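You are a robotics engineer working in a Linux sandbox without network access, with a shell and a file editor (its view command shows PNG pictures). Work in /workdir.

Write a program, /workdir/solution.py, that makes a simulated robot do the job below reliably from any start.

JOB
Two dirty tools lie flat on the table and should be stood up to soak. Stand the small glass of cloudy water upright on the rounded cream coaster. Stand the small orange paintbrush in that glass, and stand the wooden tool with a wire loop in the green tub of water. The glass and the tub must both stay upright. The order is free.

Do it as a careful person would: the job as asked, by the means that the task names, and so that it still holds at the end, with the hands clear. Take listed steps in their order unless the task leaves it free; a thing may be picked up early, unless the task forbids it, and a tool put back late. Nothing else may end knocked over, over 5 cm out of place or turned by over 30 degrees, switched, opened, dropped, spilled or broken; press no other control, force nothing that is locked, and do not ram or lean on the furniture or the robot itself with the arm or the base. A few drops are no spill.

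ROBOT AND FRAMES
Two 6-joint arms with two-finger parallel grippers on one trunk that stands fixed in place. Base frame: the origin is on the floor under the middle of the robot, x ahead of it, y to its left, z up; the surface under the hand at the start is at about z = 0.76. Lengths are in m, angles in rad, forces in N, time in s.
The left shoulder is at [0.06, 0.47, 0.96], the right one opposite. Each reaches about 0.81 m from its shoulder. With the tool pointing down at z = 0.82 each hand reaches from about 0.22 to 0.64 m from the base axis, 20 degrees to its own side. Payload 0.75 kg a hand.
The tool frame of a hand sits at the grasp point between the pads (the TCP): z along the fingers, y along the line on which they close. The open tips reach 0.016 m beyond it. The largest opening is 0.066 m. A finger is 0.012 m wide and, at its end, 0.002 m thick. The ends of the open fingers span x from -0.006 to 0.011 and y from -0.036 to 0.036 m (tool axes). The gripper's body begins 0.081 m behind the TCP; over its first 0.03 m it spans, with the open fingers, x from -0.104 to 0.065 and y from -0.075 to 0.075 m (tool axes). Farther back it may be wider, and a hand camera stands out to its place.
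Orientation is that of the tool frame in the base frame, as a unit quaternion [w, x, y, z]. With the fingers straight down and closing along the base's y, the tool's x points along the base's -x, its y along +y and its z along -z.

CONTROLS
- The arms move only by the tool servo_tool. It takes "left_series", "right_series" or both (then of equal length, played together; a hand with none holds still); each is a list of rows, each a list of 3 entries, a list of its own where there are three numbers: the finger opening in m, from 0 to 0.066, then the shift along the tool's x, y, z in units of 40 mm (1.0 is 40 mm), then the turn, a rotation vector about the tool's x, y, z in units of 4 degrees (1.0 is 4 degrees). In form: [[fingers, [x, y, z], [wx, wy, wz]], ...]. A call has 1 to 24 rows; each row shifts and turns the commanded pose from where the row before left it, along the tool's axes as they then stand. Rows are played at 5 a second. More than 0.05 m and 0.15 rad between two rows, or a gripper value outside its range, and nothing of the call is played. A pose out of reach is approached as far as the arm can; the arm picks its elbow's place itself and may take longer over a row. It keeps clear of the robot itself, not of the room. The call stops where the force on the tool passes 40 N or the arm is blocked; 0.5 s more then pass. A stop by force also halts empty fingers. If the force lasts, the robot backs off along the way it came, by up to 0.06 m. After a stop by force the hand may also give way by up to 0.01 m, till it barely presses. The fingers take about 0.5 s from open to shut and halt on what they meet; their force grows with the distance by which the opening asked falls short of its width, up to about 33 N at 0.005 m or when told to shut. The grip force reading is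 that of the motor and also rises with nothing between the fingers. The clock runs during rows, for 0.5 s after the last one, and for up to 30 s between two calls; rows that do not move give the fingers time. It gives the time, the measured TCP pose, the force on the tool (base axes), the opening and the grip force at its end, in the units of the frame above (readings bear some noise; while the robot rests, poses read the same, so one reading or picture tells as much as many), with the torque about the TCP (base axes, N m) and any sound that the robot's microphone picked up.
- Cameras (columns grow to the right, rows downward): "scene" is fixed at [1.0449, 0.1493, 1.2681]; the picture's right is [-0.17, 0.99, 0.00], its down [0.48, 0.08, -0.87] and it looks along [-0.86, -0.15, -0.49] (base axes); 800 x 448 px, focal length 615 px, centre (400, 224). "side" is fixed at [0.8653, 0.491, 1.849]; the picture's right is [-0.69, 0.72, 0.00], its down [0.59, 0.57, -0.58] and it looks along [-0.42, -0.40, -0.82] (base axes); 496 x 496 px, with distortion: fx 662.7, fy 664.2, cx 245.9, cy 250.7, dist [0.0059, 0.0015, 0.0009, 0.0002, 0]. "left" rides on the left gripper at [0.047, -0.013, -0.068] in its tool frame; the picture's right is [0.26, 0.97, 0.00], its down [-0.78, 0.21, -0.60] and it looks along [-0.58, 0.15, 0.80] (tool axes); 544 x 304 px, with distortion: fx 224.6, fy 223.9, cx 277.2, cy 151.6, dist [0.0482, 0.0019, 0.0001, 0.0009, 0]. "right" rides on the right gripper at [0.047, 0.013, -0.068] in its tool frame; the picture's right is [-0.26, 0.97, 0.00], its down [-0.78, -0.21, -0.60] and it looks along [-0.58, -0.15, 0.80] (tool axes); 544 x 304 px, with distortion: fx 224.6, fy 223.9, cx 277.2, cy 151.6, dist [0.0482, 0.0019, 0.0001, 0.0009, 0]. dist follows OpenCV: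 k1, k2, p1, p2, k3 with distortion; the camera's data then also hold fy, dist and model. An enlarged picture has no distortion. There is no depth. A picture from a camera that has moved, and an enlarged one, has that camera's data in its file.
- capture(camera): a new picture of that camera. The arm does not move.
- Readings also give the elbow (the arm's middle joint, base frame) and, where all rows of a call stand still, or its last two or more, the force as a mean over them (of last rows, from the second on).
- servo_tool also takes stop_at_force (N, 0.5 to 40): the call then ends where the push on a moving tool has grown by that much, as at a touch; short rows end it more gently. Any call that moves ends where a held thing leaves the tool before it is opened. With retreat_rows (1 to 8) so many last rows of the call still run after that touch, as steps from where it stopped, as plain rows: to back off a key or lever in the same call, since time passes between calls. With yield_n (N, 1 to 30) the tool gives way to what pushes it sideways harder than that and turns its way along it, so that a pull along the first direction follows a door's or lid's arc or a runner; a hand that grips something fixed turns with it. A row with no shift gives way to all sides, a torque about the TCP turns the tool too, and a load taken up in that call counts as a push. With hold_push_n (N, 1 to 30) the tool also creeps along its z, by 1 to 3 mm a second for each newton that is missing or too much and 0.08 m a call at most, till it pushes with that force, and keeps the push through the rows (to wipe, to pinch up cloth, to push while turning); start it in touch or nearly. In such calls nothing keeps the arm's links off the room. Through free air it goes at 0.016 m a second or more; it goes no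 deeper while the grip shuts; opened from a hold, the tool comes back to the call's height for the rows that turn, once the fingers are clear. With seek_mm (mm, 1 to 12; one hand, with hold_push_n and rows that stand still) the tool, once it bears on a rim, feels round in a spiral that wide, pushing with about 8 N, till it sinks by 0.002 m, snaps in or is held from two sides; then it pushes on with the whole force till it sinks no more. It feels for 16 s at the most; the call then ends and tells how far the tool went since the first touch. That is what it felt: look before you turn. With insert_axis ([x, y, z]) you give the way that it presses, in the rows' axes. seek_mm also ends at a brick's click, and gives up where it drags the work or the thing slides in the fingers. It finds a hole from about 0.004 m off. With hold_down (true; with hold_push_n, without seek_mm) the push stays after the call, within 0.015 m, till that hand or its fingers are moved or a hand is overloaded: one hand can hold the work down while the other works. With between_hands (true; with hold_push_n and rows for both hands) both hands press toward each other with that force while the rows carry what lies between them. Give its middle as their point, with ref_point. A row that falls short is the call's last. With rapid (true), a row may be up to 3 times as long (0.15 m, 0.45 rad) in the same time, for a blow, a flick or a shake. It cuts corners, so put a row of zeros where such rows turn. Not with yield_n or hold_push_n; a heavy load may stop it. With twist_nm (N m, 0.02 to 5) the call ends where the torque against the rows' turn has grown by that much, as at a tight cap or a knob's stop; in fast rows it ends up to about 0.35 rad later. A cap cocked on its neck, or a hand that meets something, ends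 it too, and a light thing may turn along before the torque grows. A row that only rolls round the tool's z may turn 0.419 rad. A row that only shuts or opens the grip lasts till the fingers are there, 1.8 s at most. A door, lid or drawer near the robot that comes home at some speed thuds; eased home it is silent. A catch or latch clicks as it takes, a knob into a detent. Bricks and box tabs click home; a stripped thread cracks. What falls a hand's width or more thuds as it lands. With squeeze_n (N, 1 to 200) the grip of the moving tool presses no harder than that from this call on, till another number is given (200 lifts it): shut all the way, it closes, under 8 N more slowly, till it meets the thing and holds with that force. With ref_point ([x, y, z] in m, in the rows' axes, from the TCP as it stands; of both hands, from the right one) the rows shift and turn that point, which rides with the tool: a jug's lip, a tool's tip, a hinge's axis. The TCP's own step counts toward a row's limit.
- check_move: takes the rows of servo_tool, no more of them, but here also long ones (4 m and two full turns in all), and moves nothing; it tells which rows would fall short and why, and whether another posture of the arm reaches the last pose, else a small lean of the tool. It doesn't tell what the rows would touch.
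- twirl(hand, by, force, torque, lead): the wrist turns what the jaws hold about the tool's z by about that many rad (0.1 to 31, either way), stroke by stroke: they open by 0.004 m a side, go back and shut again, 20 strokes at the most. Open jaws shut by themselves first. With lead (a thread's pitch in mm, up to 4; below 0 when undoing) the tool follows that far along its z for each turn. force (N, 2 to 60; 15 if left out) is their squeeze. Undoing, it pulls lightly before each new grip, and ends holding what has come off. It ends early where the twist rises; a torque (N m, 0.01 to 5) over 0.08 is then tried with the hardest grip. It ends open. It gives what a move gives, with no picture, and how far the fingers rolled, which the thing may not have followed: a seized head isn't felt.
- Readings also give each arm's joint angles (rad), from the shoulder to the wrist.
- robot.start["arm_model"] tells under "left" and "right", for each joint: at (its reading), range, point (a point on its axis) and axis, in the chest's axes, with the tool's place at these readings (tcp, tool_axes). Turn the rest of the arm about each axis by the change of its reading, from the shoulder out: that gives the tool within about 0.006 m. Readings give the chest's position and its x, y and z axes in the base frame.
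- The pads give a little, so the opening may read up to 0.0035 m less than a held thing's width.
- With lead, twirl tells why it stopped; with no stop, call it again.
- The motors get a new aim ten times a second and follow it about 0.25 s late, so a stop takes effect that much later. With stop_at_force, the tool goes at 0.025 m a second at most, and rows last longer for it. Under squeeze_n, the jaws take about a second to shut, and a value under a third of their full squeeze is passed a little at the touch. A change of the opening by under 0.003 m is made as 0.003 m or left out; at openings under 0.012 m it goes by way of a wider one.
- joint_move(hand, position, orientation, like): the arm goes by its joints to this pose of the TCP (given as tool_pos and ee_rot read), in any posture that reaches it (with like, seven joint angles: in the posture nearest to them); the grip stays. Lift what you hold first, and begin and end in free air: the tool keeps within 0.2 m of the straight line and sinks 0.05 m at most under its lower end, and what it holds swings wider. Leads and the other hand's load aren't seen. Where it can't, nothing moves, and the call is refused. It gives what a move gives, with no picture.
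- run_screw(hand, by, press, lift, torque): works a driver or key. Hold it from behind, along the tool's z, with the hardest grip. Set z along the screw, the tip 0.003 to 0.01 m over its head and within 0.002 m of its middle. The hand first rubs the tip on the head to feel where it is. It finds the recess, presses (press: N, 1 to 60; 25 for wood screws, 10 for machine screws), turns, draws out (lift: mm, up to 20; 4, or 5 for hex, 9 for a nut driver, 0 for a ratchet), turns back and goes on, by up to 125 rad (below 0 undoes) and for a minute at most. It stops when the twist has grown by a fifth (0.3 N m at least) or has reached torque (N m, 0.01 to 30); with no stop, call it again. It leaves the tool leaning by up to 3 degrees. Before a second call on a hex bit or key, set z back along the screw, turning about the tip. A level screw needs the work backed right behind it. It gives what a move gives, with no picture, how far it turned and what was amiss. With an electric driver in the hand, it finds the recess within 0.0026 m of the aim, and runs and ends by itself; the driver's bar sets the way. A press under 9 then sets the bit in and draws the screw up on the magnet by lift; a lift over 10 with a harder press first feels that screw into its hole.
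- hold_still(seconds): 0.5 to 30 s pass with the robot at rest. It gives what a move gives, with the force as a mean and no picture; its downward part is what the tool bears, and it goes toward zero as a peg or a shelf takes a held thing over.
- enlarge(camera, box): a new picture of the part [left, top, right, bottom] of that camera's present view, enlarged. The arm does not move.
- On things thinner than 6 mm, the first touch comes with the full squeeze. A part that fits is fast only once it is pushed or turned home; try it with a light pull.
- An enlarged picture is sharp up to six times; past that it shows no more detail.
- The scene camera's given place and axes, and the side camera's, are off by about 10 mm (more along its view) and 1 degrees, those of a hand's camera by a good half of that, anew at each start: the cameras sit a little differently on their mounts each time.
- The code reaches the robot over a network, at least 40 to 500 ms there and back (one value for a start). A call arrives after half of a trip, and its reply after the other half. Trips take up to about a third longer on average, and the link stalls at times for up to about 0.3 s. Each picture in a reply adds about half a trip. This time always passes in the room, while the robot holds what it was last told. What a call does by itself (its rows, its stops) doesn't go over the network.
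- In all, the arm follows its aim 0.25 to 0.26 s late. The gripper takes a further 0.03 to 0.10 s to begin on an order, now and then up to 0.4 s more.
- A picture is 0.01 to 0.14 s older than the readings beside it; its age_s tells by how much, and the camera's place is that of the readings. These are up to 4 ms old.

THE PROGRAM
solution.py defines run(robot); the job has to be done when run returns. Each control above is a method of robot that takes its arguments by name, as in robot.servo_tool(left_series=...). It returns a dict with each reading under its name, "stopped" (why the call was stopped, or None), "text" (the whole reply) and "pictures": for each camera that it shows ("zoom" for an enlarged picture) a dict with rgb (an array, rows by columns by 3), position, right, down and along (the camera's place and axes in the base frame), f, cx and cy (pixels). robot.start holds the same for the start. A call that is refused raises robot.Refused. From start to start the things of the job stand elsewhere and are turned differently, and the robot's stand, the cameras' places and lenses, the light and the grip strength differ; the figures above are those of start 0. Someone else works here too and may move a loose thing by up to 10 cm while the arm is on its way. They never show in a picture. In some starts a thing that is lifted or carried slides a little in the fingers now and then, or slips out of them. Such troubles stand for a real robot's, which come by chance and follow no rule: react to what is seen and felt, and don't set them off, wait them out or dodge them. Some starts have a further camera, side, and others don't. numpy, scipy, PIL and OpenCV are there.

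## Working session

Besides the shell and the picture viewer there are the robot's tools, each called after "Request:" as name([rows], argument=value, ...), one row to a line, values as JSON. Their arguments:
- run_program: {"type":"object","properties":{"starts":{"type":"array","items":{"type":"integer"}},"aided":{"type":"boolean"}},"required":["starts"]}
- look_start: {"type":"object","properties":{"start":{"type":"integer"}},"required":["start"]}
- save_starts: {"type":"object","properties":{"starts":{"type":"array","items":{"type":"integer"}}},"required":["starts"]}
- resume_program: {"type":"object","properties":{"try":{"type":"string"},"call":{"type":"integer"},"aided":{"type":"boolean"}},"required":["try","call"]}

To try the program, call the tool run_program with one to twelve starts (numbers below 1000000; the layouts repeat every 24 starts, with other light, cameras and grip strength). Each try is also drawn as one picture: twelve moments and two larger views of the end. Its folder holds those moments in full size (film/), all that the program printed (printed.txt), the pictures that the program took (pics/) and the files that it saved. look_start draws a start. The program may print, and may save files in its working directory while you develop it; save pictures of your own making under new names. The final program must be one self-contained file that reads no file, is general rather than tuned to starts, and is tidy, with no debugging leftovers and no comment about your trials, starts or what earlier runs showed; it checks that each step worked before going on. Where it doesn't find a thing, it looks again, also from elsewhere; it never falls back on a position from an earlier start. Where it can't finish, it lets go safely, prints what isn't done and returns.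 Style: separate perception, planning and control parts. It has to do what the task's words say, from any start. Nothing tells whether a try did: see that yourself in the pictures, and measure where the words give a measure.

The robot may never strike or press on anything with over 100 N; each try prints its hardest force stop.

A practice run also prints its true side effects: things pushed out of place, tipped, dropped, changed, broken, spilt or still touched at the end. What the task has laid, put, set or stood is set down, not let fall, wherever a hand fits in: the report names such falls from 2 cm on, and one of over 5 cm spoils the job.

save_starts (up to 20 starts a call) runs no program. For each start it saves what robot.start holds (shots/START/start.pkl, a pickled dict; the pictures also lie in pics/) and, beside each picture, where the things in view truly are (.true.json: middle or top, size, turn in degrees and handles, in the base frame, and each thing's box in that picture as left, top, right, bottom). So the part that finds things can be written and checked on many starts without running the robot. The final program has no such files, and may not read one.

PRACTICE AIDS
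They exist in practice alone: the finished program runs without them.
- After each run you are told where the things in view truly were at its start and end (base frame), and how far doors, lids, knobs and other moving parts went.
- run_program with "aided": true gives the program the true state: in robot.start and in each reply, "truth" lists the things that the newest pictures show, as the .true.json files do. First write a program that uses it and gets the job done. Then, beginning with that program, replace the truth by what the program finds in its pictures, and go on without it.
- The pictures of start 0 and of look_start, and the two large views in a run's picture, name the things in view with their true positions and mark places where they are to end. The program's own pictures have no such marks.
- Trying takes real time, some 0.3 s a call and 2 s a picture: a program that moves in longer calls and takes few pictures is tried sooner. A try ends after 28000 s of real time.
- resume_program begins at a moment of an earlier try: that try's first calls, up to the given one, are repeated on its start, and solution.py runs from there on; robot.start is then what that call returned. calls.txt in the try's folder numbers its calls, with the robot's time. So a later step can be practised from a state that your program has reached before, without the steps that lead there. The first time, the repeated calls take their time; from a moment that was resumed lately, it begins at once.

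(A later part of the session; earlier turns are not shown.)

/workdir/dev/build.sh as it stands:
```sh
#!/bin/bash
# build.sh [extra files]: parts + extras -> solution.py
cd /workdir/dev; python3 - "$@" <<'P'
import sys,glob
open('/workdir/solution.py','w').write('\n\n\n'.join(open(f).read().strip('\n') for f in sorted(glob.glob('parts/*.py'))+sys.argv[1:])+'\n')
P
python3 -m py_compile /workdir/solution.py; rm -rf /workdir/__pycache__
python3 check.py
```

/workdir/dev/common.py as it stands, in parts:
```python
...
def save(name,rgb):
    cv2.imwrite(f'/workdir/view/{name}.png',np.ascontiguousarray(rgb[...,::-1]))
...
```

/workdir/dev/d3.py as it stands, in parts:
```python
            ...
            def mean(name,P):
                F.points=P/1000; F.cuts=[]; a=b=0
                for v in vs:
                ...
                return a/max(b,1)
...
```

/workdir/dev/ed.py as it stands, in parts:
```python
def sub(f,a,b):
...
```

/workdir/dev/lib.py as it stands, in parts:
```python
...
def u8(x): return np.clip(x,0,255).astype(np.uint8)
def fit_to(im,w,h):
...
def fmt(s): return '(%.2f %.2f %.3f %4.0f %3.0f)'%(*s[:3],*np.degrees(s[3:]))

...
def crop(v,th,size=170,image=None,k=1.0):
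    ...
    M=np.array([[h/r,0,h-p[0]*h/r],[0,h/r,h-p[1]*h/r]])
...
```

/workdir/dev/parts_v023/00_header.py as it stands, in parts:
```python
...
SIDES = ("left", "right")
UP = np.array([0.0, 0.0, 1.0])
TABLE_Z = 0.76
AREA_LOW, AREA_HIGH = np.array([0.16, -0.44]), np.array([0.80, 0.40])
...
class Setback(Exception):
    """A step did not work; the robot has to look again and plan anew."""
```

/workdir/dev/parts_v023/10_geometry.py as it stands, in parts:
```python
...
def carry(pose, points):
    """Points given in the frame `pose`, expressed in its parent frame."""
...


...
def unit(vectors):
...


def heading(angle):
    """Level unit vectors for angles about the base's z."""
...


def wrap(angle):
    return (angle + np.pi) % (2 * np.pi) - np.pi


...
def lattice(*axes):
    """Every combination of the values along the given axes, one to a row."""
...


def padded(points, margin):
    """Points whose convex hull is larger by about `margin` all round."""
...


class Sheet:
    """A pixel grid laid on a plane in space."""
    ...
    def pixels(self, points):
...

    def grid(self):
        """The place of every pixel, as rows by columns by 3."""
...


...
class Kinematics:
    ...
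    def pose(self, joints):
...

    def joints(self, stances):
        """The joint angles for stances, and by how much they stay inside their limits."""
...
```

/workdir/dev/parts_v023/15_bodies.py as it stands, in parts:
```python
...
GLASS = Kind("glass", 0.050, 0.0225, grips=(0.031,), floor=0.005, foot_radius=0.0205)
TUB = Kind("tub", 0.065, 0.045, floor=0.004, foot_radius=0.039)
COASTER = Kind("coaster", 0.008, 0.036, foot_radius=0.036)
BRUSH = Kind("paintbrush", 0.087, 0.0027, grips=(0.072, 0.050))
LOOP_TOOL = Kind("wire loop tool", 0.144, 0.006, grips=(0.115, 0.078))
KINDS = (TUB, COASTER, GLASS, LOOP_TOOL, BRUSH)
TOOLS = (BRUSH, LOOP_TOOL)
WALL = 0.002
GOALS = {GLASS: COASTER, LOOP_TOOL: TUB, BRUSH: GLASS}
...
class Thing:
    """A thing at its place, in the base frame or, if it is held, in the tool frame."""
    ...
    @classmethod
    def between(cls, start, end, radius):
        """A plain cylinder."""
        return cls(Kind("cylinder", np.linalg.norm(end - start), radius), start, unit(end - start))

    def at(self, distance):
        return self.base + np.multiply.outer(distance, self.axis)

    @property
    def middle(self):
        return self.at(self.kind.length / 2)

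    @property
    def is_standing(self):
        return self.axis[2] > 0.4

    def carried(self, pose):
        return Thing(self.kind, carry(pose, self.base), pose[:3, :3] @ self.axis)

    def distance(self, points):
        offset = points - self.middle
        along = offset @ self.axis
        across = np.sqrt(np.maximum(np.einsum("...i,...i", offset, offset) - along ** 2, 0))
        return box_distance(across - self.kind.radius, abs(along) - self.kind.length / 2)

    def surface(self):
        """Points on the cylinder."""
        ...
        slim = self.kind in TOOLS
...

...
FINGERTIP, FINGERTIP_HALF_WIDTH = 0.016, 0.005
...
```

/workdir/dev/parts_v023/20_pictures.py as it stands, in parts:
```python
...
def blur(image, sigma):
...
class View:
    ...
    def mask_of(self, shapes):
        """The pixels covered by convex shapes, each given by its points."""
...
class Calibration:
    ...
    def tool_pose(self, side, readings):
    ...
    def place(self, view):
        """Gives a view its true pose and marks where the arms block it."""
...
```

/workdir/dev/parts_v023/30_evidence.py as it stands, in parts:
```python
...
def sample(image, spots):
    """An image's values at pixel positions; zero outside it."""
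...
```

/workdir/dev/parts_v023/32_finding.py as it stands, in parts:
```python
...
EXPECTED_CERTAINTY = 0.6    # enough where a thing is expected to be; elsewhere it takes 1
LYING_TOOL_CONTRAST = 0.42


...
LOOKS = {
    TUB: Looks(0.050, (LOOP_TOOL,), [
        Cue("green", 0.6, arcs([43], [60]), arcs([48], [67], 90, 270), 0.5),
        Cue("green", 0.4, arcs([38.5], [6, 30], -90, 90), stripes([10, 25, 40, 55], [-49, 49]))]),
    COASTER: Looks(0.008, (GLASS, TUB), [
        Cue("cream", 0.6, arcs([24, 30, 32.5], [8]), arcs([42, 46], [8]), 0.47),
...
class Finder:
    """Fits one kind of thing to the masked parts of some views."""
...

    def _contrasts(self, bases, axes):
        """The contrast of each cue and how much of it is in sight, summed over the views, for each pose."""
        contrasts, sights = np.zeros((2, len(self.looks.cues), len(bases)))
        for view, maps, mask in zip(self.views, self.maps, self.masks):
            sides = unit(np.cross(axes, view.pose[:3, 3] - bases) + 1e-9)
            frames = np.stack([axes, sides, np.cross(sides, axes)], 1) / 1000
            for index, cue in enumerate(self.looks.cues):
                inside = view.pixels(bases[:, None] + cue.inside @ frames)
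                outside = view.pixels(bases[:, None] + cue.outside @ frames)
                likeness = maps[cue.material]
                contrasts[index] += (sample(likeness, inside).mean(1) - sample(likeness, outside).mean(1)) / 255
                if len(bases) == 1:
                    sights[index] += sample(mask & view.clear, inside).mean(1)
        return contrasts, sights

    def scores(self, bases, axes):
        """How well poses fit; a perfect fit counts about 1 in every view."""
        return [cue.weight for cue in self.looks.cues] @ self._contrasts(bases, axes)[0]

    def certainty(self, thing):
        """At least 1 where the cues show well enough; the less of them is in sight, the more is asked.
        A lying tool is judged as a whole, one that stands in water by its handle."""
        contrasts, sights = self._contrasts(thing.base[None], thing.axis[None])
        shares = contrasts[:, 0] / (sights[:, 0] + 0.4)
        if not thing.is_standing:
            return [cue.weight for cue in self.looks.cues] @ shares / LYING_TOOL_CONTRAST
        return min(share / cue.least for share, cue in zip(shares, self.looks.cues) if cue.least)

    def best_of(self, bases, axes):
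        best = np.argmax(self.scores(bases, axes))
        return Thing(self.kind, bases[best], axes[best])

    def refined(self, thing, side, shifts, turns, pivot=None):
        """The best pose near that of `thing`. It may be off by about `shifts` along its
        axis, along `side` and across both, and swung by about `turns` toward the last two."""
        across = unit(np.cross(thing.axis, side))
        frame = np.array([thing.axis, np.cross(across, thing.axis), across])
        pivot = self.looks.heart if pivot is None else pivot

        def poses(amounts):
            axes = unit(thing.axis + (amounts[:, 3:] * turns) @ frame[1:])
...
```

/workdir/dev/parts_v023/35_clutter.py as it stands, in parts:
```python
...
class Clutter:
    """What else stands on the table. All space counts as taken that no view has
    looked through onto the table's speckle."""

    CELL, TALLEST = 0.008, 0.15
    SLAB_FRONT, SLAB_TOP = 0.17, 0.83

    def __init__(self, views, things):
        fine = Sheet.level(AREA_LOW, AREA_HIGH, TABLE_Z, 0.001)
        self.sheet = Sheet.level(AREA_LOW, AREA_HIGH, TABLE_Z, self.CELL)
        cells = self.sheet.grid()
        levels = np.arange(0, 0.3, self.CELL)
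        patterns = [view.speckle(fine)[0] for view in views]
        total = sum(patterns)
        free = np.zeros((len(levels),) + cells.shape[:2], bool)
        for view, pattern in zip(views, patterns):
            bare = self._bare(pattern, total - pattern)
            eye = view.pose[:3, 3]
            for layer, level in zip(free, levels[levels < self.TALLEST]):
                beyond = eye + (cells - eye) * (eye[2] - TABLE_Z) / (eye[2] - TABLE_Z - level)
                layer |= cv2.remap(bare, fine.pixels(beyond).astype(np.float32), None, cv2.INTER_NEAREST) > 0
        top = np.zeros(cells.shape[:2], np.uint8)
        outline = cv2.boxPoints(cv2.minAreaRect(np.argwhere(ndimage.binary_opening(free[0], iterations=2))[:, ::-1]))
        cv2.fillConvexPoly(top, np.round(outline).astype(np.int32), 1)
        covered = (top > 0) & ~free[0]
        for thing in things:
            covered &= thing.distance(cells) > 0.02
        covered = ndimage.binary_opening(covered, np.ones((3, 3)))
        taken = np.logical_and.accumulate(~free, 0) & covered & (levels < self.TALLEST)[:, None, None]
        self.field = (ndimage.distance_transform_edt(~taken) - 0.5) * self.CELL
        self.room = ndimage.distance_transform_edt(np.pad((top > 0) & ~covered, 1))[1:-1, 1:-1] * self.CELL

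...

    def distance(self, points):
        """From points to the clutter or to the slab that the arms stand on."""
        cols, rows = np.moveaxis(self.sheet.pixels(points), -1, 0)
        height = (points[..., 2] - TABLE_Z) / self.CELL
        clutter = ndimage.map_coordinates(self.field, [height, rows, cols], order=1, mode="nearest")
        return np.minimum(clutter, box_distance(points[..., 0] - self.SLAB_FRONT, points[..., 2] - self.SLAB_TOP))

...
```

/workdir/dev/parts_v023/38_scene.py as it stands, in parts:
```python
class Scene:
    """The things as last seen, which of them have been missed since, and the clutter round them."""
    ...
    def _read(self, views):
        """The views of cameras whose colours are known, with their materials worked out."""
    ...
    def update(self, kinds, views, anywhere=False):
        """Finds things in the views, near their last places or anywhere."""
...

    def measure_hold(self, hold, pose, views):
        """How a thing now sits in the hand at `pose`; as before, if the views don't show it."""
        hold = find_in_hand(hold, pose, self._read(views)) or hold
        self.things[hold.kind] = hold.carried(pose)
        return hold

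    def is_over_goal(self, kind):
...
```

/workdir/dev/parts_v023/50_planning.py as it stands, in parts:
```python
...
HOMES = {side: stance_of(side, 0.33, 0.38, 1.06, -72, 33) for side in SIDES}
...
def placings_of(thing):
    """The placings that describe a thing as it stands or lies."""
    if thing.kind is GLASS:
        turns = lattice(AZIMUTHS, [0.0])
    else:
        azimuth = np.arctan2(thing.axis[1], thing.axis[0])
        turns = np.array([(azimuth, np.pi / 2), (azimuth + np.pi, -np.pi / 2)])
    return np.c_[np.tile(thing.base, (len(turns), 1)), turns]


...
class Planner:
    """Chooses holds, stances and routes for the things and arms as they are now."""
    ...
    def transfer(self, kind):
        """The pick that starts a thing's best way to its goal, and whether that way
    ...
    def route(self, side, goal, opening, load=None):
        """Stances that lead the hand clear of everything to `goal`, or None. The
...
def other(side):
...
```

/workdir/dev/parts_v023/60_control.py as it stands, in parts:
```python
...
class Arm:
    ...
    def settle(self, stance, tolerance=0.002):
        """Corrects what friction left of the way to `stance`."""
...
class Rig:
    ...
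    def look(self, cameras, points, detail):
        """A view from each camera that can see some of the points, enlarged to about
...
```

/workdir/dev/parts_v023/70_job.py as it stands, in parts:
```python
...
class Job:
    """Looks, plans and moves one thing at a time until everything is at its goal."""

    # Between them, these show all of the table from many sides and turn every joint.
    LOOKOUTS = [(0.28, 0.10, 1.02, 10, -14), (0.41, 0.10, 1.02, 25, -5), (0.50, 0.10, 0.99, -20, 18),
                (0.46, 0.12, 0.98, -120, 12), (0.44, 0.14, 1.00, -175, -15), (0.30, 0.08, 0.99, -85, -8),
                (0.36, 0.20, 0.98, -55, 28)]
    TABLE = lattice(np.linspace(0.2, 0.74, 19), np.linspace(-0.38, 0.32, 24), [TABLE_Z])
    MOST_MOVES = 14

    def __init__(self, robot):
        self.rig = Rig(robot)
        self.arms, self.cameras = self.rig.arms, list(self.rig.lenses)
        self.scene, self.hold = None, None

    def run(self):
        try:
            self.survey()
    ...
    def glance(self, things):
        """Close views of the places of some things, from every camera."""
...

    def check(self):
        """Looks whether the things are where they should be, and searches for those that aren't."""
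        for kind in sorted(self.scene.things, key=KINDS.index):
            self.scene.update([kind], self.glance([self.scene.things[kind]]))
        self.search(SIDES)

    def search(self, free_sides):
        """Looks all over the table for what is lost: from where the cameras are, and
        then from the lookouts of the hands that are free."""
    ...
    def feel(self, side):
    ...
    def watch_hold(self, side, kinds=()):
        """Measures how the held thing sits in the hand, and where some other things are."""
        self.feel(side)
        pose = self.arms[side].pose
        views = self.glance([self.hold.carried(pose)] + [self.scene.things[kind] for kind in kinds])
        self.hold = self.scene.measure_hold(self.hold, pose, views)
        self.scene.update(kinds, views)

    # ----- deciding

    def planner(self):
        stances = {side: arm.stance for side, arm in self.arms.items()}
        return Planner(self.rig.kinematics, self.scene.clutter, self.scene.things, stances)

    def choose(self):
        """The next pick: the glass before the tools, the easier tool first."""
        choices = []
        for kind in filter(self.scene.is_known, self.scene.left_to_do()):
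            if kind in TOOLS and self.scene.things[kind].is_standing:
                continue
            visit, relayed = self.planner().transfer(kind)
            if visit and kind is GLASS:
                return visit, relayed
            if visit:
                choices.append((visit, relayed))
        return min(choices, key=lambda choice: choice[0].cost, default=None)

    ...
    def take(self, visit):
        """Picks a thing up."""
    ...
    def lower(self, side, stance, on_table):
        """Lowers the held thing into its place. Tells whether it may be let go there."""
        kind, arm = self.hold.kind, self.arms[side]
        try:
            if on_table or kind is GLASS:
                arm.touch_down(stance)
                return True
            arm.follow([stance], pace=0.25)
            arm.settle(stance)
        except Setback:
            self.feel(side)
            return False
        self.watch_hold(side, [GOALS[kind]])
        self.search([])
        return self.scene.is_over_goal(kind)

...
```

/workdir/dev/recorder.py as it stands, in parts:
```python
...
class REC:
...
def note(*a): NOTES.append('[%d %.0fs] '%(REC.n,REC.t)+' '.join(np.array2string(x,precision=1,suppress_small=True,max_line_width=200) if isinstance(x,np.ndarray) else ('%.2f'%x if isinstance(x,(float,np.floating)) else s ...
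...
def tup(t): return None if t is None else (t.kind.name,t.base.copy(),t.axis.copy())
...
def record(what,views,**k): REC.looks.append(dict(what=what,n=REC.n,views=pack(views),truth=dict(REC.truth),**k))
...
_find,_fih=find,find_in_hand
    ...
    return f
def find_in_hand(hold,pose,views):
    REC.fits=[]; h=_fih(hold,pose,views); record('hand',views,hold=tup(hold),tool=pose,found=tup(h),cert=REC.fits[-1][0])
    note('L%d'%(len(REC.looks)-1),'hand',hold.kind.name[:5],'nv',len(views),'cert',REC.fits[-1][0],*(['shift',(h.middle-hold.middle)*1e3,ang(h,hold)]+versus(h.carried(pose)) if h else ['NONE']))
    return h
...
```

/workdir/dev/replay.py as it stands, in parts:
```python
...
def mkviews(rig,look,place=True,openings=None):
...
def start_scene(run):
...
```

```bash
cd /workdir/dev; python3 - <<'E'
from ed import sub
sub('10_geometry.py','''def wrap(angle):''','''def leaning(azimuth, lean):
    """Unit vectors that lean from upright toward an azimuth."""
    return heading(azimuth) * np.sin(lean)[..., None] + UP * np.cos(lean)[..., None]


def wrap(angle):''')
sub('15_bodies.py','''    def carried(self, pose):''','''    @property
    def is_raised_tool(self):
        """Whether this is a tool that doesn't lie flat on the table."""
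        return self.kind in TOOLS and self.middle[2] > TABLE_Z + self.kind.radius + 0.002

    def is_like(self, other):
        return bool(other) and np.linalg.norm(self.base - other.base) < 0.01 and self.axis @ other.axis > 0.95

    def carried(self, pose):''')
s=open('parts/32_finding.py').read()
a=s.index('    def _contrasts(self')
s=s[:a]+'''    def _contrasts(self, bases, axes):
        """The contrast of each cue and how much of it is in sight, by view, cue and pose."""
        contrasts, sights = np.zeros((2, len(self.views), len(self.looks.cues), len(bases)))
        for number, (view, maps, mask) in enumerate(zip(self.views, self.maps, self.masks)):
            sides = unit(np.cross(axes, view.pose[:3, 3] - bases) + 1e-9)
            frames = np.stack([axes, sides, np.cross(sides, axes)], 1) / 1000
            for index, cue in enumerate(self.looks.cues):
                inside = view.pixels(bases[:, None] + cue.inside @ frames)
                outside = view.pixels(bases[:, None] + cue.outside @ frames)
                likeness = maps[cue.material]
                contrasts[number, index] = (sample(likeness, inside).mean(1) - sample(likeness, outside).mean(1)) / 255
                if len(bases) == 1:
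                    sights[number, index] = sample(mask & view.clear, inside).mean(1)
        return contrasts, sights

    def scores(self, bases, axes):
        """How well poses fit; a perfect fit counts about 1 in every view."""
        return [cue.weight for cue in self.looks.cues] @ self._contrasts(bases, axes)[0].sum(0)

    def score(self, thing):
        return self.scores(thing.base[None], thing.axis[None])[0]

    def certainty(self, thing):
        """At least 1 where the cues show well enough; the less of them is in sight, the more is asked.
        A lying tool is judged as a whole, one that stands in water by its handle."""
        contrasts, sights = np.sum(self._contrasts(thing.base[None], thing.axis[None]), (1, 3))
        shares = contrasts / (sights + 0.4)
        if not thing.is_standing:
            return [cue.weight for cue in self.looks.cues] @ shares / LYING_TOOL_CONTRAST
        return min(share / cue.least for share, cue in zip(shares, self.looks.cues) if cue.least)

    def witnesses(self, thing):
        """How many views show the first cue."""
        return np.sum(self._contrasts(thing.base[None], thing.axis[None])[0][:, 0] > WITNESS_CONTRAST)

    def most_likely(self, fits, last):
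        """The best of the fits that are to be believed, or None. It takes less to believe that a thing
        is still as it was. A single view doesn't tell how far off a tool is, unless it lies where it lay."""
        believed = []
        for fit in fits:
            unmoved = fit.is_like(last)
            placed = self.kind not in TOOLS or unmoved and not fit.is_raised_tool or self.witnesses(fit) > 1
            if placed and self.certainty(fit) > (EXPECTED_CERTAINTY if unmoved else 1):
                believed.append(fit)
        return max(believed, key=lambda fit: self.score(fit) + 0.15 * fit.is_like(last), default=None)

    def best_of(self, bases, axes):
        best = np.argmax(self.scores(bases, axes))
        return Thing(self.kind, bases[best], axes[best])

    def refined(self, thing, shifts, turns, side=None, pivot=None):
        """The best pose near that of `thing`. It may be off by about `shifts` along its axis, along
        `side` (level, unless given) and across both, and swung by about `turns` toward the last two."""
        across = unit(np.cross(thing.axis, np.cross(UP, thing.axis) if side is None else side))
        frame = np.array([thing.axis, np.cross(across, thing.axis), across])
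        pivot = self.looks.heart if pivot is None else pivot

        def poses(amounts):
            axes = unit(thing.axis + (amounts[:, 3:] * turns) @ frame[1:])
            return thing.at(pivot) + (amounts[:, :3] * shifts) @ frame - pivot * axes, axes

        middle, spread = np.zeros(5), np.full(5, 1.3)
        for count in (900, 400, 300, 200, 200, 200, 200):
            amounts = middle + spread * self.random.normal(size=(count, 5))
            amounts[0] = middle
            merits = self.scores(*poses(amounts)) - 0.004 * (amounts ** 2).sum(1)
            elite = amounts[np.argsort(-merits)[:10]]
            middle, spread = elite.mean(0), 0.4 * spread + 0.8 * elite.std(0)
        bases, axes = poses(middle[None])
        return Thing(self.kind, bases[0], axes[0])

    def likely_hearts(self, low, high, levels, count):
        """The places at some levels, between two corners, where the thing's main material shows most."""
        sheet = Sheet.level(low, high, 0, 0.002)
        cells, name = sheet.grid(), self.looks.cues[0].material
        size, blobs = 0.6 * self.kind.radius / sheet.step, []
        for level in levels:
            seen = sum(sample(maps[name], view.pixels(cells + level * UP)).astype(np.float32)
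                       for view, maps in zip(self.views, self.maps))
            blobs.append(blur(seen, size) - blur(seen, 3 * size))
        blobs = np.array(blobs)
        layers, rows, cols = np.nonzero((blobs > 0) & (blobs == ndimage.maximum_filter(blobs, (7, 15, 15))))
        hearts = cells[rows, cols] + np.outer(np.take(levels, layers), UP)
        return hearts[np.argsort(-blobs[layers, rows, cols])[:count]]

    def upright(self, heart, level):
        """The best fit of a vessel near `heart` that stands at the height `level`."""
        steps = np.linspace(-0.6, 0.6, 11) * self.kind.radius
        bases = lattice(heart[0] + steps, heart[1] + steps, [level])
        thing = self.best_of(bases, np.tile(UP, (len(bases), 1)))
        return self.refined(thing, (0, 0.003, 0.003), (0, 0), side=[1, 0, 0])

    def lying(self, heart):
        """The best fits of a tool that lies level, with its handle through `heart`."""
        return self._through(heart, heading(np.radians(np.arange(0, 180, 6))), (0.008, 0.002, 0), (0.06, 0))

    def askew(self, heart):
        """The best fits of a tool that points any way, with its handle through `heart`."""
        axes = leaning(*np.radians(lattice(np.arange(0, 360, 8), np.arange(6, 91, 7))).T)
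        return self._through(heart, axes, (0.008, 0.002, 0.002), (0.06, 0.06))

    def _through(self, heart, axes, shifts, turns):
        """Finds a tool's line among some axes through `heart`, and the best fit on it each way round."""

        def best_slid(heart, axes, slides):
            bases = heart + np.multiply.outer(slides - self.looks.heart, axes)
            return self.refined(self.best_of(bases.reshape(-1, 3), np.tile(axes, (len(slides), 1))), shifts, turns)

        line = best_slid(heart, axes, (self.kind.length - self.looks.heart) * np.linspace(-1, 1, 9))
        slides = self.kind.length * np.linspace(-1, 1, 81)
        return [best_slid(line.at(self.looks.heart), sign * line.axis[None], slides) for sign in (1, -1)]

    def standing_in(self, vessel):
        """The best fit of a tool that leans on the rim of a vessel."""
        azimuths, leans = np.radians(lattice(np.arange(0, 360, 6), np.arange(6, 61, 6))).T
        axes = leaning(azimuths, leans)
        depth, radius = vessel.kind.length - vessel.kind.floor, vessel.kind.radius
        outward = radius - WALL - self.kind.radius / np.cos(leans)
        on_rim = vessel.at(vessel.kind.length) + heading(azimuths) * outward[:, None]
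        inside = np.minimum(depth / np.cos(leans), 1.7 * radius / np.sin(leans))
        return self.refined(self.best_of(on_rim - inside[:, None] * axes, axes), (0.005, 0.003, 0.003), (0.1, 0.1))


def find(kind, views, things, anywhere=False):
    """Where the views show a kind of thing, or None. `things` are as last seen. Unless told
    to look anywhere, it looks only near the thing's last place and on or in the others."""
    covers = [padded(things[cover].surface(), 0.001) for cover in LOOKS[kind].covers if cover in things]
    finder = Finder(kind, views, [view.clear & ~view.mask_of(covers) for view in views])
    return (find_tool if kind in TOOLS else find_upright)(finder, things, anywhere)


def find_upright(finder, things, anywhere):
    kind, height, last = finder.kind, finder.looks.heart, things.get(finder.kind)
    corners = (AREA_LOW, AREA_HIGH) if anywhere else last.base + [[-0.04], [0.04]]
    hearts = finder.likely_hearts(*corners, [TABLE_Z + height], 8 if anywhere else 2)
    fits = [finder.upright(heart, TABLE_Z) for heart in hearts]
    if last:
        fits.append(finder.upright(last.base, TABLE_Z))
    if kind is GLASS and COASTER in things:
        fits.append(finder.upright(things[COASTER].base, TABLE_Z + COASTER.length))
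    return finder.most_likely(fits, last)


def find_tool(finder, things, anywhere):
    """A tool lies on the table or stands in a vessel. Failing that, it has fallen onto something."""
    last = things.get(finder.kind)
    corners = (AREA_LOW, AREA_HIGH) if anywhere else last.at(finder.looks.heart) + [[-0.07], [0.07]]
    hearts = finder.likely_hearts(*corners, [TABLE_Z + finder.kind.radius], 8 if anywhere else 3)
    fits = [fit for heart in hearts for fit in finder.lying(heart)]
    fits += [finder.standing_in(things[vessel]) for vessel in (GLASS, TUB) if vessel in things]
    best = finder.most_likely(fits, last)
    if best:
        return best
    hearts = finder.likely_hearts(*corners, TABLE_Z + np.arange(0.008, 0.08, 0.004), 6 if anywhere else 2)
    return finder.most_likely([fit for heart in hearts for fit in finder.askew(heart)], last)


def find_in_hand(hold, pose, views, anywhere=False):
    """How a held thing sits in the hand at `pose`, or None. It may have slid or swung a little
    in the jaws; if told to look anywhere, a tool may have done so by any amount."""
    kind, thing, pinch = hold.kind, hold.carried(pose), carry(pose, FINGERTIP / 2 * UP)
    finder = Finder(kind, views, [view.filled for view in views])
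    shifts = (0.005, 0.002, 0.003) if kind is GLASS else (0.008, 0.0025, 0.003)
    turns = (0.015, 0.08) if kind is GLASS else (0.05, 0.15)
    for _ in range(2):
        thing = finder.refined(thing, shifts, turns, pose[:3, 1], (pinch - thing.base) @ thing.axis)
    if anywhere and kind in TOOLS:
        low, high = pinch + kind.length * np.array([[-0.6], [0.6]])
        hearts = finder.likely_hearts(low, high, np.arange(low[2], high[2], 0.004), 4)
        fits = [fit for heart in hearts for fit in finder.askew(heart) if fit.distance(pinch) < 0.012]
        thing = max([thing] + fits, key=lambda fit: finder.score(fit) + 0.3 * (fit is thing))
    seen = finder.certainty(thing) > (EXPECTED_CERTAINTY if anywhere else CLEAR_CERTAINTY)
    return thing.carried(np.linalg.inv(pose)) if seen else None
'''
s=s.replace('''LYING_TOOL_CONTRAST = 0.42
''','''CLEAR_CERTAINTY = 1.25      # a held thing that shows less clearly gets a second look
LYING_TOOL_CONTRAST = 0.42
WITNESS_CONTRAST = 0.3
''')
open('parts/32_finding.py','w').write(s)
E
export OMP_NUM_THREADS=1 OPENBLAS_NUM_THREADS=1
cat > r6.py <<'E'
from replay import *
import time
rig,B,views=start_scene('023_start245'); t0=time.time(); S=Scene(views); print('scene',time.time()-t0)
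def V(b,k=0): return S._read(mkviews(rig,B[b][2][k],openings=dict(left=0.066,right=0.012)))
vs=V(22); S.update([LOOP_TOOL],vs); vs=V(23); p=rig.calibration.tool_pose('right',vs[0].joints['right'])
t=S.things[LOOP_TOOL]; hold=Thing(LOOP_TOOL,t.base+0.04*UP,t.axis).carried(np.linalg.inv(p)); ims=[]
_c=Finder.certainty
def c(s,t): r=_c(s,t); print('    cert %.2f score %.2f wit %d'%(r,s.score(t),s.witnesses(t))); return r
Finder.certainty=c
for b in (23,24,25):
    vs=V(b); p=rig.calibration.tool_pose('right',vs[0].joints['right'])
    for any_ in (False,True):
        t0=time.time(); h=find_in_hand(hold,p,vs,any_); print(b,any_,h and (h.base.round(3),h.axis.round(2),h.carried(p).axis.round(2),round(h.distance(FINGERTIP/2*UP),3)),'%.1fs'%(time.time()-t0))
    hold=h or hold
    for v in vs:
        im=u8(v.image).copy(); a,e=v.pixels(hold.carried(p).at(np.array([0,0.144]))).round().astype(int); cv2.line(im,tuple(a.tolist()),tuple(e.tolist()),(0,255,255),2); ims.append(fit_to(im,310,250))
save('r1',grid(ims,4))
E
python3 r6.py
```

```text
scene 14.492475509643555
    cert 3.81 score 2.32 wit 3
23 False (array([-0.113, -0.003,  0.006]), array([1.  , 0.03, 0.03]), array([ 0.07, -1.  , -0.02]), np.float64(-0.005)) 0.1s
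    cert 3.81 score 2.32 wit 3
23 True (array([-0.113, -0.003,  0.006]), array([1.  , 0.03, 0.03]), array([ 0.07, -1.  , -0.02]), np.float64(-0.005)) 0.8s
    cert 0.34 score 0.39 wit 0
24 False None 0.1s
    cert 2.10 score 3.15 wit 3
24 True (array([-0.075,  0.003,  0.129]), array([ 0.58, -0.04, -0.81]), array([-0.36, -0.18,  0.91]), np.float64(0.004)) 0.8s
    cert 2.03 score 2.89 wit 4
25 False (array([ 0.001, -0.001,  0.15 ]), array([ 0.05,  0.01, -1.  ]), array([-0.69, -0.44,  0.58]), np.float64(0.001)) 0.1s
    cert 2.03 score 2.89 wit 4
25 True (array([ 0.001, -0.001,  0.15 ]), array([ 0.05,  0.01, -1.  ]), array([-0.69, -0.44,  0.58]), np.float64(0.001)) 0.8s
```

View /workdir/view/r1.png

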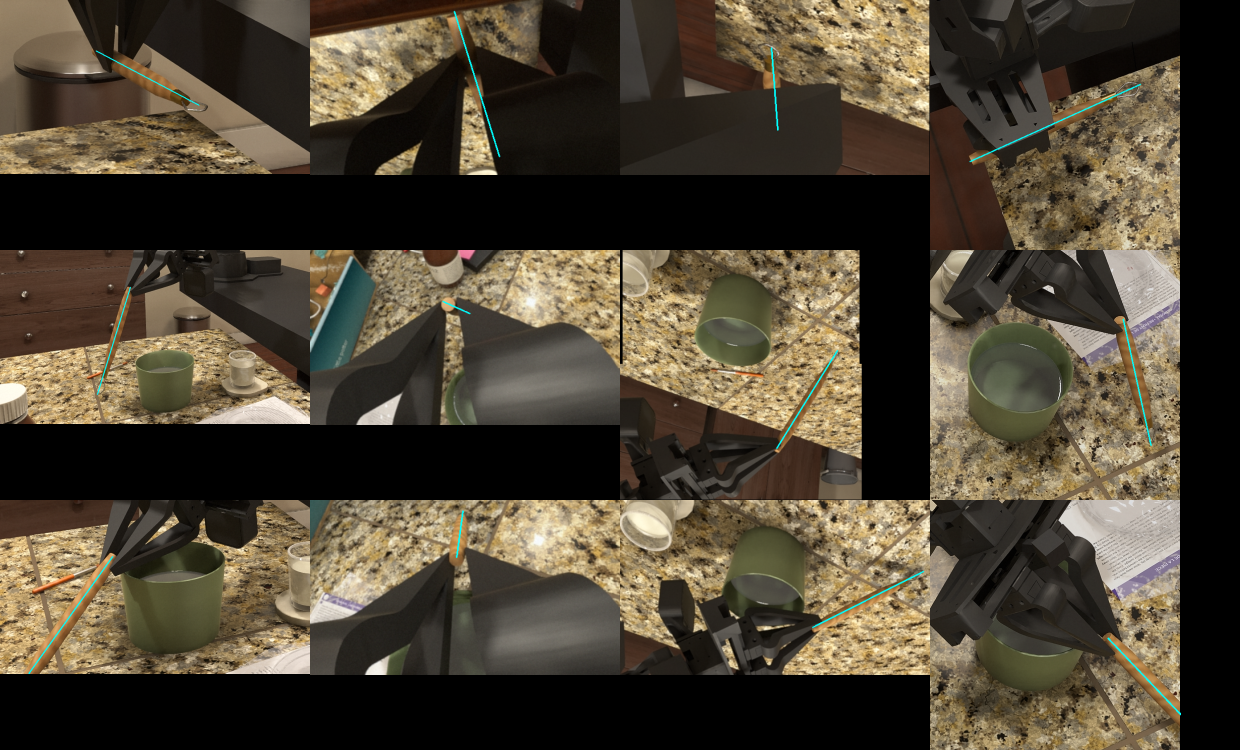

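```bash
cd /workdir/dev; python3 - <<'E'
from ed import sub
sub('38_scene.py','''    def measure_hold(self, hold, pose, views):
        """How a thing now sits in the hand at `pose`; as before, if the views don't show it."""
        hold = find_in_hand(hold, pose, self._read(views)) or hold
        self.things[hold.kind] = hold.carried(pose)
        return hold
''','''    def measure_hold(self, hold, pose, views, anywhere=False):
        """How a thing now sits in the hand at `pose`, or None."""
        hold = find_in_hand(hold, pose, self._read(views), anywhere)
        if hold:
            self.things[hold.kind] = hold.carried(pose)
        return hold
''')
sub('70_job.py','''        for kind in sorted(self.scene.things, key=KINDS.index):
            self.scene.update([kind], self.glance([self.scene.things[kind]]))
        self.search(SIDES)
''','''        for kind in sorted(self.scene.things, key=KINDS.index):
            # What has moved may have been only partly in the picture.
            if self.look_at(kind):
                self.look_at(kind)
        self.search(SIDES)
''')
sub('70_job.py','''    def check(self):''','''    def look_at(self, kind):
        """Looks for a thing at its last place. Tells whether it is seen to have moved."""
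        last = self.scene.things[kind]
        self.scene.update([kind], self.glance([last]))
        return not self.scene.things[kind].is_like(last)

    def check(self):''')
sub('70_job.py','''        self.scene.update([kind], self.glance([self.scene.things[kind]]))
        again =''','''        self.look_at(kind)
        again =''')
sub('70_job.py','''        """Measures how the held thing sits in the hand, and where some other things are."""
        self.feel(side)
        pose = self.arms[side].pose
        views = self.glance([self.hold.carried(pose)] + [self.scene.things[kind] for kind in kinds])
        self.hold = self.scene.measure_hold(self.hold, pose, views)
        self.scene.update(kinds, views)
''','''        """Measures how the held thing sits in the hand, and where some other things are.
        Unless the thing clearly sits as it did, a look all round the fingers follows."""
        self.feel(side)
        pose, held = self.arms[side].pose, self.hold.kind
        views = self.glance([self.hold.carried(pose)] + [self.scene.things[kind] for kind in kinds])
        hold = self.scene.measure_hold(self.hold, pose, views)
        if not self.hold.is_like(hold):
            all_round = self.rig.look(self.cameras, pose[:3, 3] + held.length * self.BALL, 1800)
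            hold = self.scene.measure_hold(hold or self.hold, pose, all_round, anywhere=True)
        if not hold:
            raise Setback(f"the {held.name} is not to be seen in the {side} hand")
        self.hold = hold
        self.scene.update(kinds, views)
''')
sub('70_job.py','''    MOST_MOVES = 14
''','''    BALL = np.array([point for point in lattice(*[np.linspace(-1, 1, 7)] * 3) if point @ point < 1.1])
    MOST_MOVES = 14
''')
sub('70_job.py','''            arm.settle(stance)
        except Setback:
            self.feel(side)
            return False
        self.watch_hold(side, [GOALS[kind]])
        self.search([])
''','''            arm.settle(stance)
            self.watch_hold(side, [GOALS[kind]])
        except Setback:
            self.feel(side)
            return False
        self.search([])
''')
sub('70_job.py','''            if kind in TOOLS and self.scene.things[kind].is_standing:
                continue
''','''            if self.scene.things[kind].is_raised_tool:
                self.scene.clutter.level_under(self.scene.things[kind])
''')
sub('35_clutter.py','''    def distance(self, points):''','''    def level_under(self, tool):
        """Clutter that a tool has fallen onto ends under that tool, there and nearby."""
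        points = self.sheet.grid() + np.multiply.outer(self.LEVELS, UP)[:, None, None]
        top = tool.surface()[:, 2].min() - 2 * self.CELL
        self.field = np.maximum(self.field, np.minimum(0.06 - tool.distance(points), points[..., 2] - top))

    def distance(self, points):''')
sub('35_clutter.py','''    CELL, TALLEST = 0.008, 0.15
''','''    CELL, TALLEST = 0.008, 0.15
    LEVELS = np.arange(0, 2 * TALLEST, CELL)
''')
sub('35_clutter.py','''        cells = self.sheet.grid()
        levels = np.arange(0, 0.3, self.CELL)
''','''        cells, levels = self.sheet.grid(), self.LEVELS
''')
sub('50_planning.py','''        azimuth = np.arctan2(thing.axis[1], thing.axis[0])
        turns = np.array([(azimuth, np.pi / 2), (azimuth + np.pi, -np.pi / 2)])
''','''        azimuth, lean = np.arctan2(thing.axis[1], thing.axis[0]), np.arccos(thing.axis[2])
        turns = np.array([(azimuth, lean), (azimuth + np.pi, -lean)])
''')
sub('recorder.py','''def find_in_hand(hold,pose,views):
    REC.fits=[]; h=_fih(hold,pose,views); record('hand',views,hold=tup(hold),tool=pose,found=tup(h),cert=REC.fits[-1][0])
    note('L%d'%(len(REC.looks)-1),'hand',''','''def find_in_hand(hold,pose,views,anywhere=False):
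    REC.fits=[]; h=_fih(hold,pose,views,anywhere); record('hand',views,hold=tup(hold),tool=pose,found=tup(h),cert=REC.fits[-1][0],anywhere=anywhere)
    note('L%d'%(len(REC.looks)-1),'handW' if anywhere else 'hand',''')
E
export OMP_NUM_THREADS=1 OPENBLAS_NUM_THREADS=1
python3 r3.py
cat > r7.py <<'E'
from replay import *
import time
rig,B,views=start_scene('023_start246'); S=Scene(views)
for k,t in S.things.items(): print(k.name,t.middle.round(3))
for i,(n,tm,looks) in enumerate(B[15:45],15): print(i,n,tm,[''.join(c[0][:2]+str(len(c[1])) for c in l) for l in looks])
E
python3 r7.py
```

```text
24 tub [0.543 0.07  0.792] [0. 0. 1.] False
24 coaster [0.292 0.044 0.764] [0. 0. 1.] False
24 glass [0.294 0.043 0.793] [0. 0. 1.] False
24 wire loop tool [ 0.307 -0.05   0.766] [1.   0.03 0.  ] False
24 paintbrush [0.261 0.006 0.763] [-0.39  0.92  0.  ] False
27 tub [0.544 0.071 0.792] [0. 0. 1.] False
27 coaster [0.293 0.042 0.764] [0. 0. 1.] False
27 glass [0.294 0.042 0.793] [0. 0. 1.] False
27 wire loop tool [ 0.312 -0.042  0.766] [0.97 0.23 0.  ] False
27 paintbrush [0.261 0.006 0.763] [-0.39  0.92  0.  ] False
33 tub [0.544 0.07  0.792] [0. 0. 1.] False
33 coaster [0.293 0.042 0.764] [0. 0. 1.] False
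33 glass [0.294 0.043 0.793] [0. 0. 1.] False
33 wire loop tool [0.565 0.071 0.817] [ 0.76 -0.03  0.65] False
33 paintbrush [0.261 0.006 0.763] [-0.39  0.92  0.  ] False
   aimed at [ 0.274 -0.024  0.762]
34 paintbrush [0.262 0.005 0.763] [-0.38  0.92  0.  ] False
   aimed at [ 0.275 -0.029  0.76 ]
   tool [ 0.284 -0.06   0.833] [-0.04  0.12 -0.99] [-0.95 -0.32 -0.  ] [ 1.    0.5   1.64  0.16  0.95 -0.96]
35 paintbrush [0.261 0.005 0.763] [-0.38  0.93  0.  ] False
   aimed at [ 0.275 -0.029  0.76 ]
   tool [ 0.283 -0.058  0.795] [-0.04  0.12 -0.99] [-0.95 -0.33  0.  ] [ 1.01  0.58  1.65  0.18  0.87 -0.99]
36 tub [0.544 0.07  0.792] [0. 0. 1.] False
36 coaster [0.293 0.042 0.764] [0. 0. 1.] False
36 glass [0.294 0.042 0.793] [0. 0. 1.] False
36 wire loop tool [0.566 0.071 0.819] [ 0.76 -0.03  0.65] False
36 paintbrush [0.262 0.004 0.763] [-0.34  0.94  0.  ] False
   aimed at [0.306 0.017 0.819]
tub [0.516 0.135 0.792]
coaster [0.385 0.109 0.764]
glass [ 0.45  -0.1    0.785]
wire loop tool [ 0.302 -0.012  0.766]
paintbrush [ 0.421 -0.171  0.763]
15 101 136.7 ['sc1ri1le1si1']
16 107 140.7 ['sc1ri1le1si1']
17 117 152.5 ['sc1ri1le1si1']
18 123 158.4 ['sc1ri1le2si1']
19 130 165.3 ['sc1ri1le1si1']
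20 152 193.7 ['sc1ri1le1si1', 'sc1ri1le1si1', 'sc1ri1le1si1', 'sc1ri1le1si1', 'sc1ri1le1si1']
21 175 210.3 ['sc1ri1le1si1']
22 181 215.2 ['sc1ri1le1si1']
23 199 232.7 ['sc1ri1le1si1']
24 210 250.0 ['sc1ri1le1si1', 'sc1ri1le1si1', 'sc1ri1le1si1', 'sc1ri1le1si1', 'sc1ri1le1si1', 'sc2ri6le6si4']
25 251 271.6 ['sc1ri1le1si1']
26 257 276.0 ['sc1ri1le1si1']
27 278 295.5 ['sc1ri1le1si1']
28 290 318.1 ['sc1ri1le1si1', 'sc1ri1le1si1', 'sc1ri1le1si1', 'sc1ri1le1si1', 'sc1ri1le1si1', 'sc2ri6le6si4']
29 331 337.2 ['le4']
30 337 341.5 ['le4']
31 343 346.9 ['le2']
32 348 355.5 ['le4']
33 354 361.3 ['le4']
34 361 370.0 ['le4']
35 367 375.2 ['le4']
36 377 391.5 ['ri4']
37 383 395.9 ['ri4']
38 389 401.2 ['ri2']
39 394 409.8 ['ri4']
40 400 415.8 ['ri4']
41 407 424.4 ['ri4']
42 413 429.7 ['ri4']
43 423 451.9 ['sc1ri1le1si1']
44 429 456.2 ['sc1ri1le1si1']
```

```bash
cd /workdir/dev; export OMP_NUM_THREADS=1 OPENBLAS_NUM_THREADS=1
cat > r7.py <<'E'
from replay import *
import time
rig,B,views=start_scene('023_start246'); S=Scene(views)
def show(k): t=S.things[k]; return '%s %s %s %s'%(k.name,t.middle.round(3),t.axis.round(2),k in S.lost)
S.things[GLASS]=Thing(GLASS,S.things[COASTER].base+0.008*UP,UP); S.things[BRUSH]=Thing(BRUSH,np.array([0.39,0.12,0.84]),UP)
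for k,l in zip(KINDS,B[28][2]): S.update([k],mkviews(rig,l)); print(show(k))
vs=mkviews(rig,B[28][2][5]); t0=time.time(); S.update([BRUSH],vs,True); print(show(BRUSH),time.time()-t0)
for b in range(29,36): vs+=mkviews(rig,B[b][2][0])
t0=time.time(); S.update([BRUSH],vs,True); print(show(BRUSH),time.time()-t0)
t=S.things[BRUSH]; ims=[]
for v in vs:
    im=u8(v.image).copy(); a,e=v.pixels(t.at(np.array([0,0.087]))).round().astype(int); [cv2.circle(im,tuple(x.tolist()),4,(0,255,255),1) for x in (a,e)]
    ims.append(crop(v,t,300,im,k=2))
save('r1',grid(ims,4))
P=lambda: Planner(rig.kinematics,S.clutter,S.things,HOMES)
print(P().transfer(BRUSH)[0]); print(S.clutter.distance(t.middle+np.outer(np.arange(0,0.08,0.01),UP)).round(3))
S.clutter.level_under(t); print(S.clutter.distance(t.middle+np.outer(np.arange(0,0.08,0.01),UP)).round(3))
v,r=P().transfer(BRUSH); print(v and (v.side,[fmt(s) for s in v.stances],v.cost),r)
if v: print(P().route(v.side,v.stances[0],0.03) is not None)
E
python3 r7.py
```

```text
tub [0.516 0.136 0.792] [0. 0. 1.] False
coaster [0.385 0.109 0.764] [0. 0. 1.] False
glass [0.385 0.112 0.793] [0. 0. 1.] False
wire loop tool [ 0.301 -0.012  0.766] [-0.01 -1.    0.  ] False
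paintbrush [0.39  0.12  0.884] [0. 0. 1.] True
paintbrush [0.37  0.243 0.78 ] [-0.23  0.97 -0.03] False 2.575185537338257
paintbrush [0.37  0.243 0.78 ] [-0.23  0.97 -0.02] False 6.312600135803223
None
[-0.004 -0.002 -0.002  0.007  0.016  0.025  0.034  0.043]
[0.019 0.029 0.039 0.032 0.023 0.025 0.034 0.043]
('left', ['(0.36 0.28 0.853  -77   9)', '(0.36 0.27 0.793  -77   9)', '(0.36 0.27 0.833  -77   9)'], np.float64(1.3195352803228737)) False
True
```

View /workdir/view/r1.png

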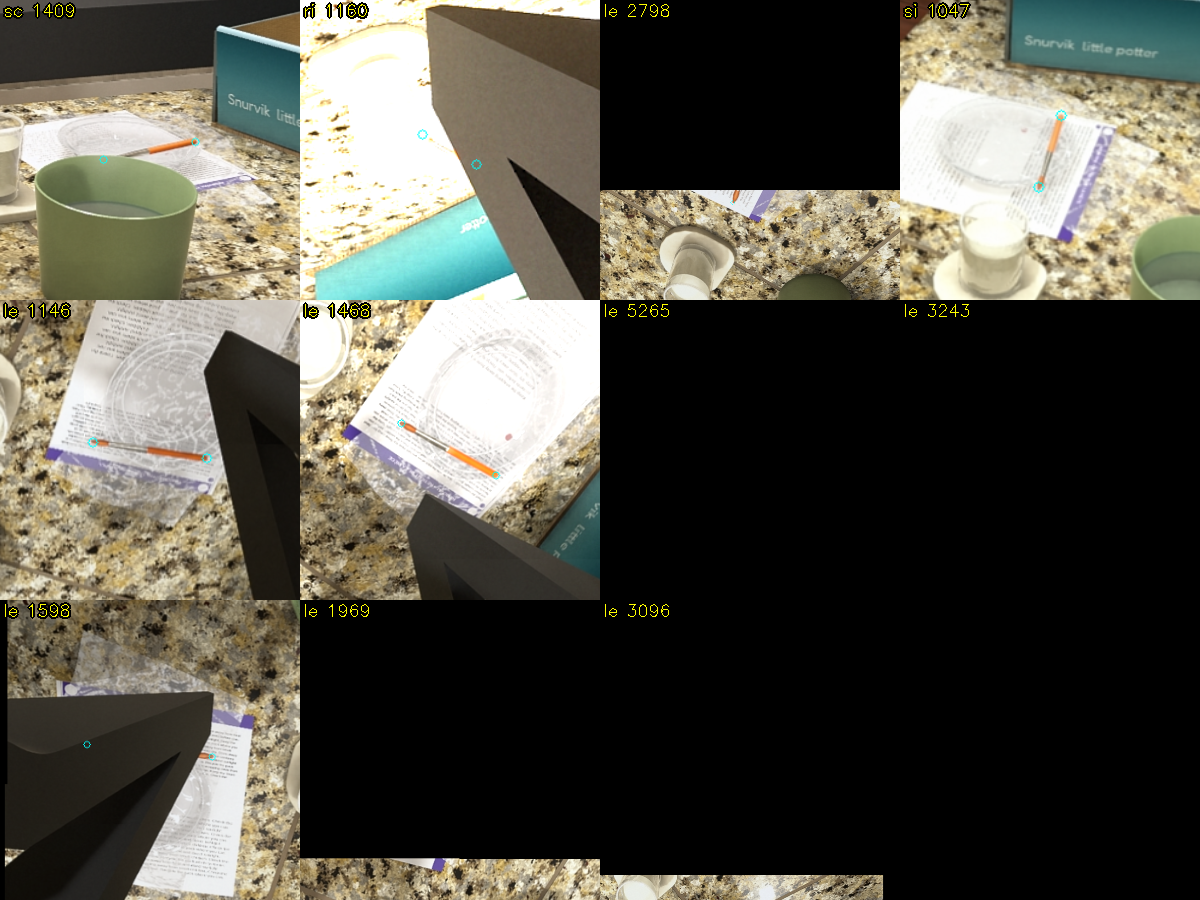

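```bash
cd /workdir/dev; ./build.sh recorder.py; sed -n 286,292p ../runs/023_start246/calls.txt; cat n.sh an.py
```

```text
unused: ['_time']
286 312.2 s servo_tool
287 315.7 s servo_tool
288 317.1 s servo_tool
289 318.0 s servo_tool
290 318.1 s enlarge
291 318.4 s enlarge
292 318.6 s enlarge
#!/bin/bash
# n.sh run [grep pattern] : compact notes
grep -E "${2:-.}" /workdir/runs/$1/notes.txt | sed 's/  */ /g; s/\[ /[/g; s/ \]/]/g' | cut -c1-130 | head -${3:-45}
import glob,re,sys,numpy as np
for p in sorted(glob.glob('/workdir/runs/%s_*/notes.txt'%sys.argv[1])):
    out=[]; moves=''
    for l in open(p):
        l=re.sub(r' +',' ',l).replace('[ ','[').replace(' ]',']').strip(); n=l.split()[0][1:]; body=l.split('] ',1)[1]
        if body.startswith('MOVE '): w=body.split(); moves+=' '+w[1][0]+w[2][0]+('~' if 'relayed' in w else '')
        elif body.startswith('MOVED'):
            v=np.array(re.search(r'\[(.*?)\]',body)[1].split(),float)
            if not(('paintb' in body or 'loop' in body) and v[2]<-3 and np.linalg.norm(v)<30): out.append(n+' '+body[6:].split(' since')[0].replace('small ',''))
        elif body.startswith(('LET','STOP','lowered False')): out.append(n+' '+body.replace('<run_path>.Setback: ','')[:60]) if 'STOPPED' not in body or 'force' in body else 0
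        elif body.startswith('fit') and (body.count('7')<1 or 'scene' not in body): out.append(body)
        elif m:=re.search(r'shift \[(.*?)\] ([\d.]+) err \[(.*?)\] ([\d.]+)',body):
            s,e=(np.array(m[i].split(),float) for i in(1,3))
            if np.linalg.norm(s)>11 or float(m[2])>9 or np.linalg.norm(e)>14 or float(m[4])>9: out.append(n+' '+body.replace(' nv 4',''))
        elif 'NONE' in body and ('wide' in body or 'hand' in body or 'paint' not in body and 'wire' not in body): out.append(n+' '+body)
        elif m:=re.search(r'touched \[(.*?)\]',body):
            v=np.array(m[1].split(),float)
            if abs(v).max()>4.5: out.append(n+' '+body)
    print(p.split('/')[-2],moves); [print('    ',o) for o in out]
```

Request:
resume_program(try="023_start246", call=289, aided=true)

```text
start 246: the program crashed; ended at 318 s after 0 calls; force stops 0; side effects: none; picture: runs/025_start246/film.png
truly, at the start (base frame, m): small glass middle [0.452, -0.099, 0.785], turned -57.0 degrees; round clay coaster middle [0.386, 0.111, 0.764], turned -177.0 degrees; small paintbrush middle [0.423, -0.17, 0.762], turned -10.0 degrees; wire loop tool middle [0.303, -0.01, 0.766], turned 90.0 degrees; clay reclaim tub middle [0.518, 0.137, 0.793], turned -39.0 degrees; clear plastic film middle [0.338, 0.251, 0.773], its own corners [[0.254, 0.321, 0.76], [0.241, 0.201, 0.76], [0.422, 0.181, 0.76], [0.436, 0.298, 0.76]], 99% lying open; clear parts tray middle [0.336, 0.245, 0.769], turned -90.0 degrees; instruction leaflet middle [0.327, 0.239, 0.76], its own corners [[0.238, 0.297, 0.76], [0.258, 0.159, 0.76], [0.416, 0.182, 0.76], [0.396, 0.32, 0.76]], 100% lying open; lid middle [0.622, 0.259, 0.88], turned -96.0 degrees
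truly, at the end (base frame, m): small glass middle [0.387, 0.114, 0.793], turned -94.0 degrees; round clay coaster middle [0.386, 0.111, 0.764], turned -177.0 degrees; small paintbrush middle [0.372, 0.244, 0.78], turned -77.0 degrees; wire loop tool middle [0.303, -0.01, 0.766], turned 90.0 degrees; clay reclaim tub middle [0.518, 0.137, 0.793], turned -39.0 degrees; wheel speed dial middle [0.362, 0.531, 0.799], turned to 0.0 degrees (shut 0.0, open 180.0); wheel head middle [0.358, 0.596, 0.841], turned -90.0 degrees; used paper towel middle [0.294, 0.447, 0.765], its own corners [[0.246, 0.478, 0.763], [0.291, 0.39, 0.765], [0.342, 0.416, 0.763], [0.297, 0.504, 0.764]], 100% lying open; used paper towel middle [0.284, 0.471, 0.77], its own corners [[0.239, 0.533, 0.769], [0.302, 0.395, 0.768], [0.329, 0.409, 0.771], [0.266, 0.547, 0.771]], 90% lying open; cardboard box middle [0.376, 0.536, 0.801], turned -71.0 degrees; clear plastic film middle [0.339, 0.256, 0.772], its own corners [[0.252, 0.322, 0.76], [0.244, 0.203, 0.76], [0.425, 0.189, 0.76], [0.435, 0.307, 0.76]], 99% lying open; splash pan middle [0.358, 0.596, 0.827], turned -79.0 degrees; vase shaping guide middle [0.316, 0.517, 0.767], turned -90.0 degrees; clear parts tray middle [0.335, 0.247, 0.769], turned -89.0 degrees; bowl shaping guide middle [0.331, 0.532, 0.767], turned -90.0 degrees; instruction leaflet middle [0.327, 0.24, 0.76], its own corners [[0.238, 0.297, 0.76], [0.258, 0.159, 0.76], [0.417, 0.182, 0.76], [0.396, 0.321, 0.76]], 100% lying open
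truly, parts that move: wheel speed dial turns from 0 (shut) to 180 (open) degrees: 0 at the start, 0 to 0 on the way, 0 at the end
Traceback (most recent call last):
  File "solution.py", line 1801, in run
    job=REC.job=Job(Recorder(robot)); job.run()
                ~~~^^^^^^^^^^^^^^^^^
  File "solution.py", line 1452, in __init__
    self.rig = Rig(robot)
               ~~~^^^^^^^
  File "solution.py", line 1409, in __init__
    self.mounts = {side: np.linalg.inv(self.arms[side].pose) @ told_pose(self.lenses[side]) for side in SIDES}
                                                                         ~~~~~~~~~~~^^^^^^
KeyError: 'left'

Traceback (most recent call last):
  File "solution.py", line 1805, in run
    dump('data.pkl',dict(looks=REC.looks,start=dict(robot.start),values=job.rig.calibration.values,events=REC.events,trace=REC.trace))
                                                                        ^^^^^^^
AttributeError: 'NoneType' object has no attribute 'rig'
```

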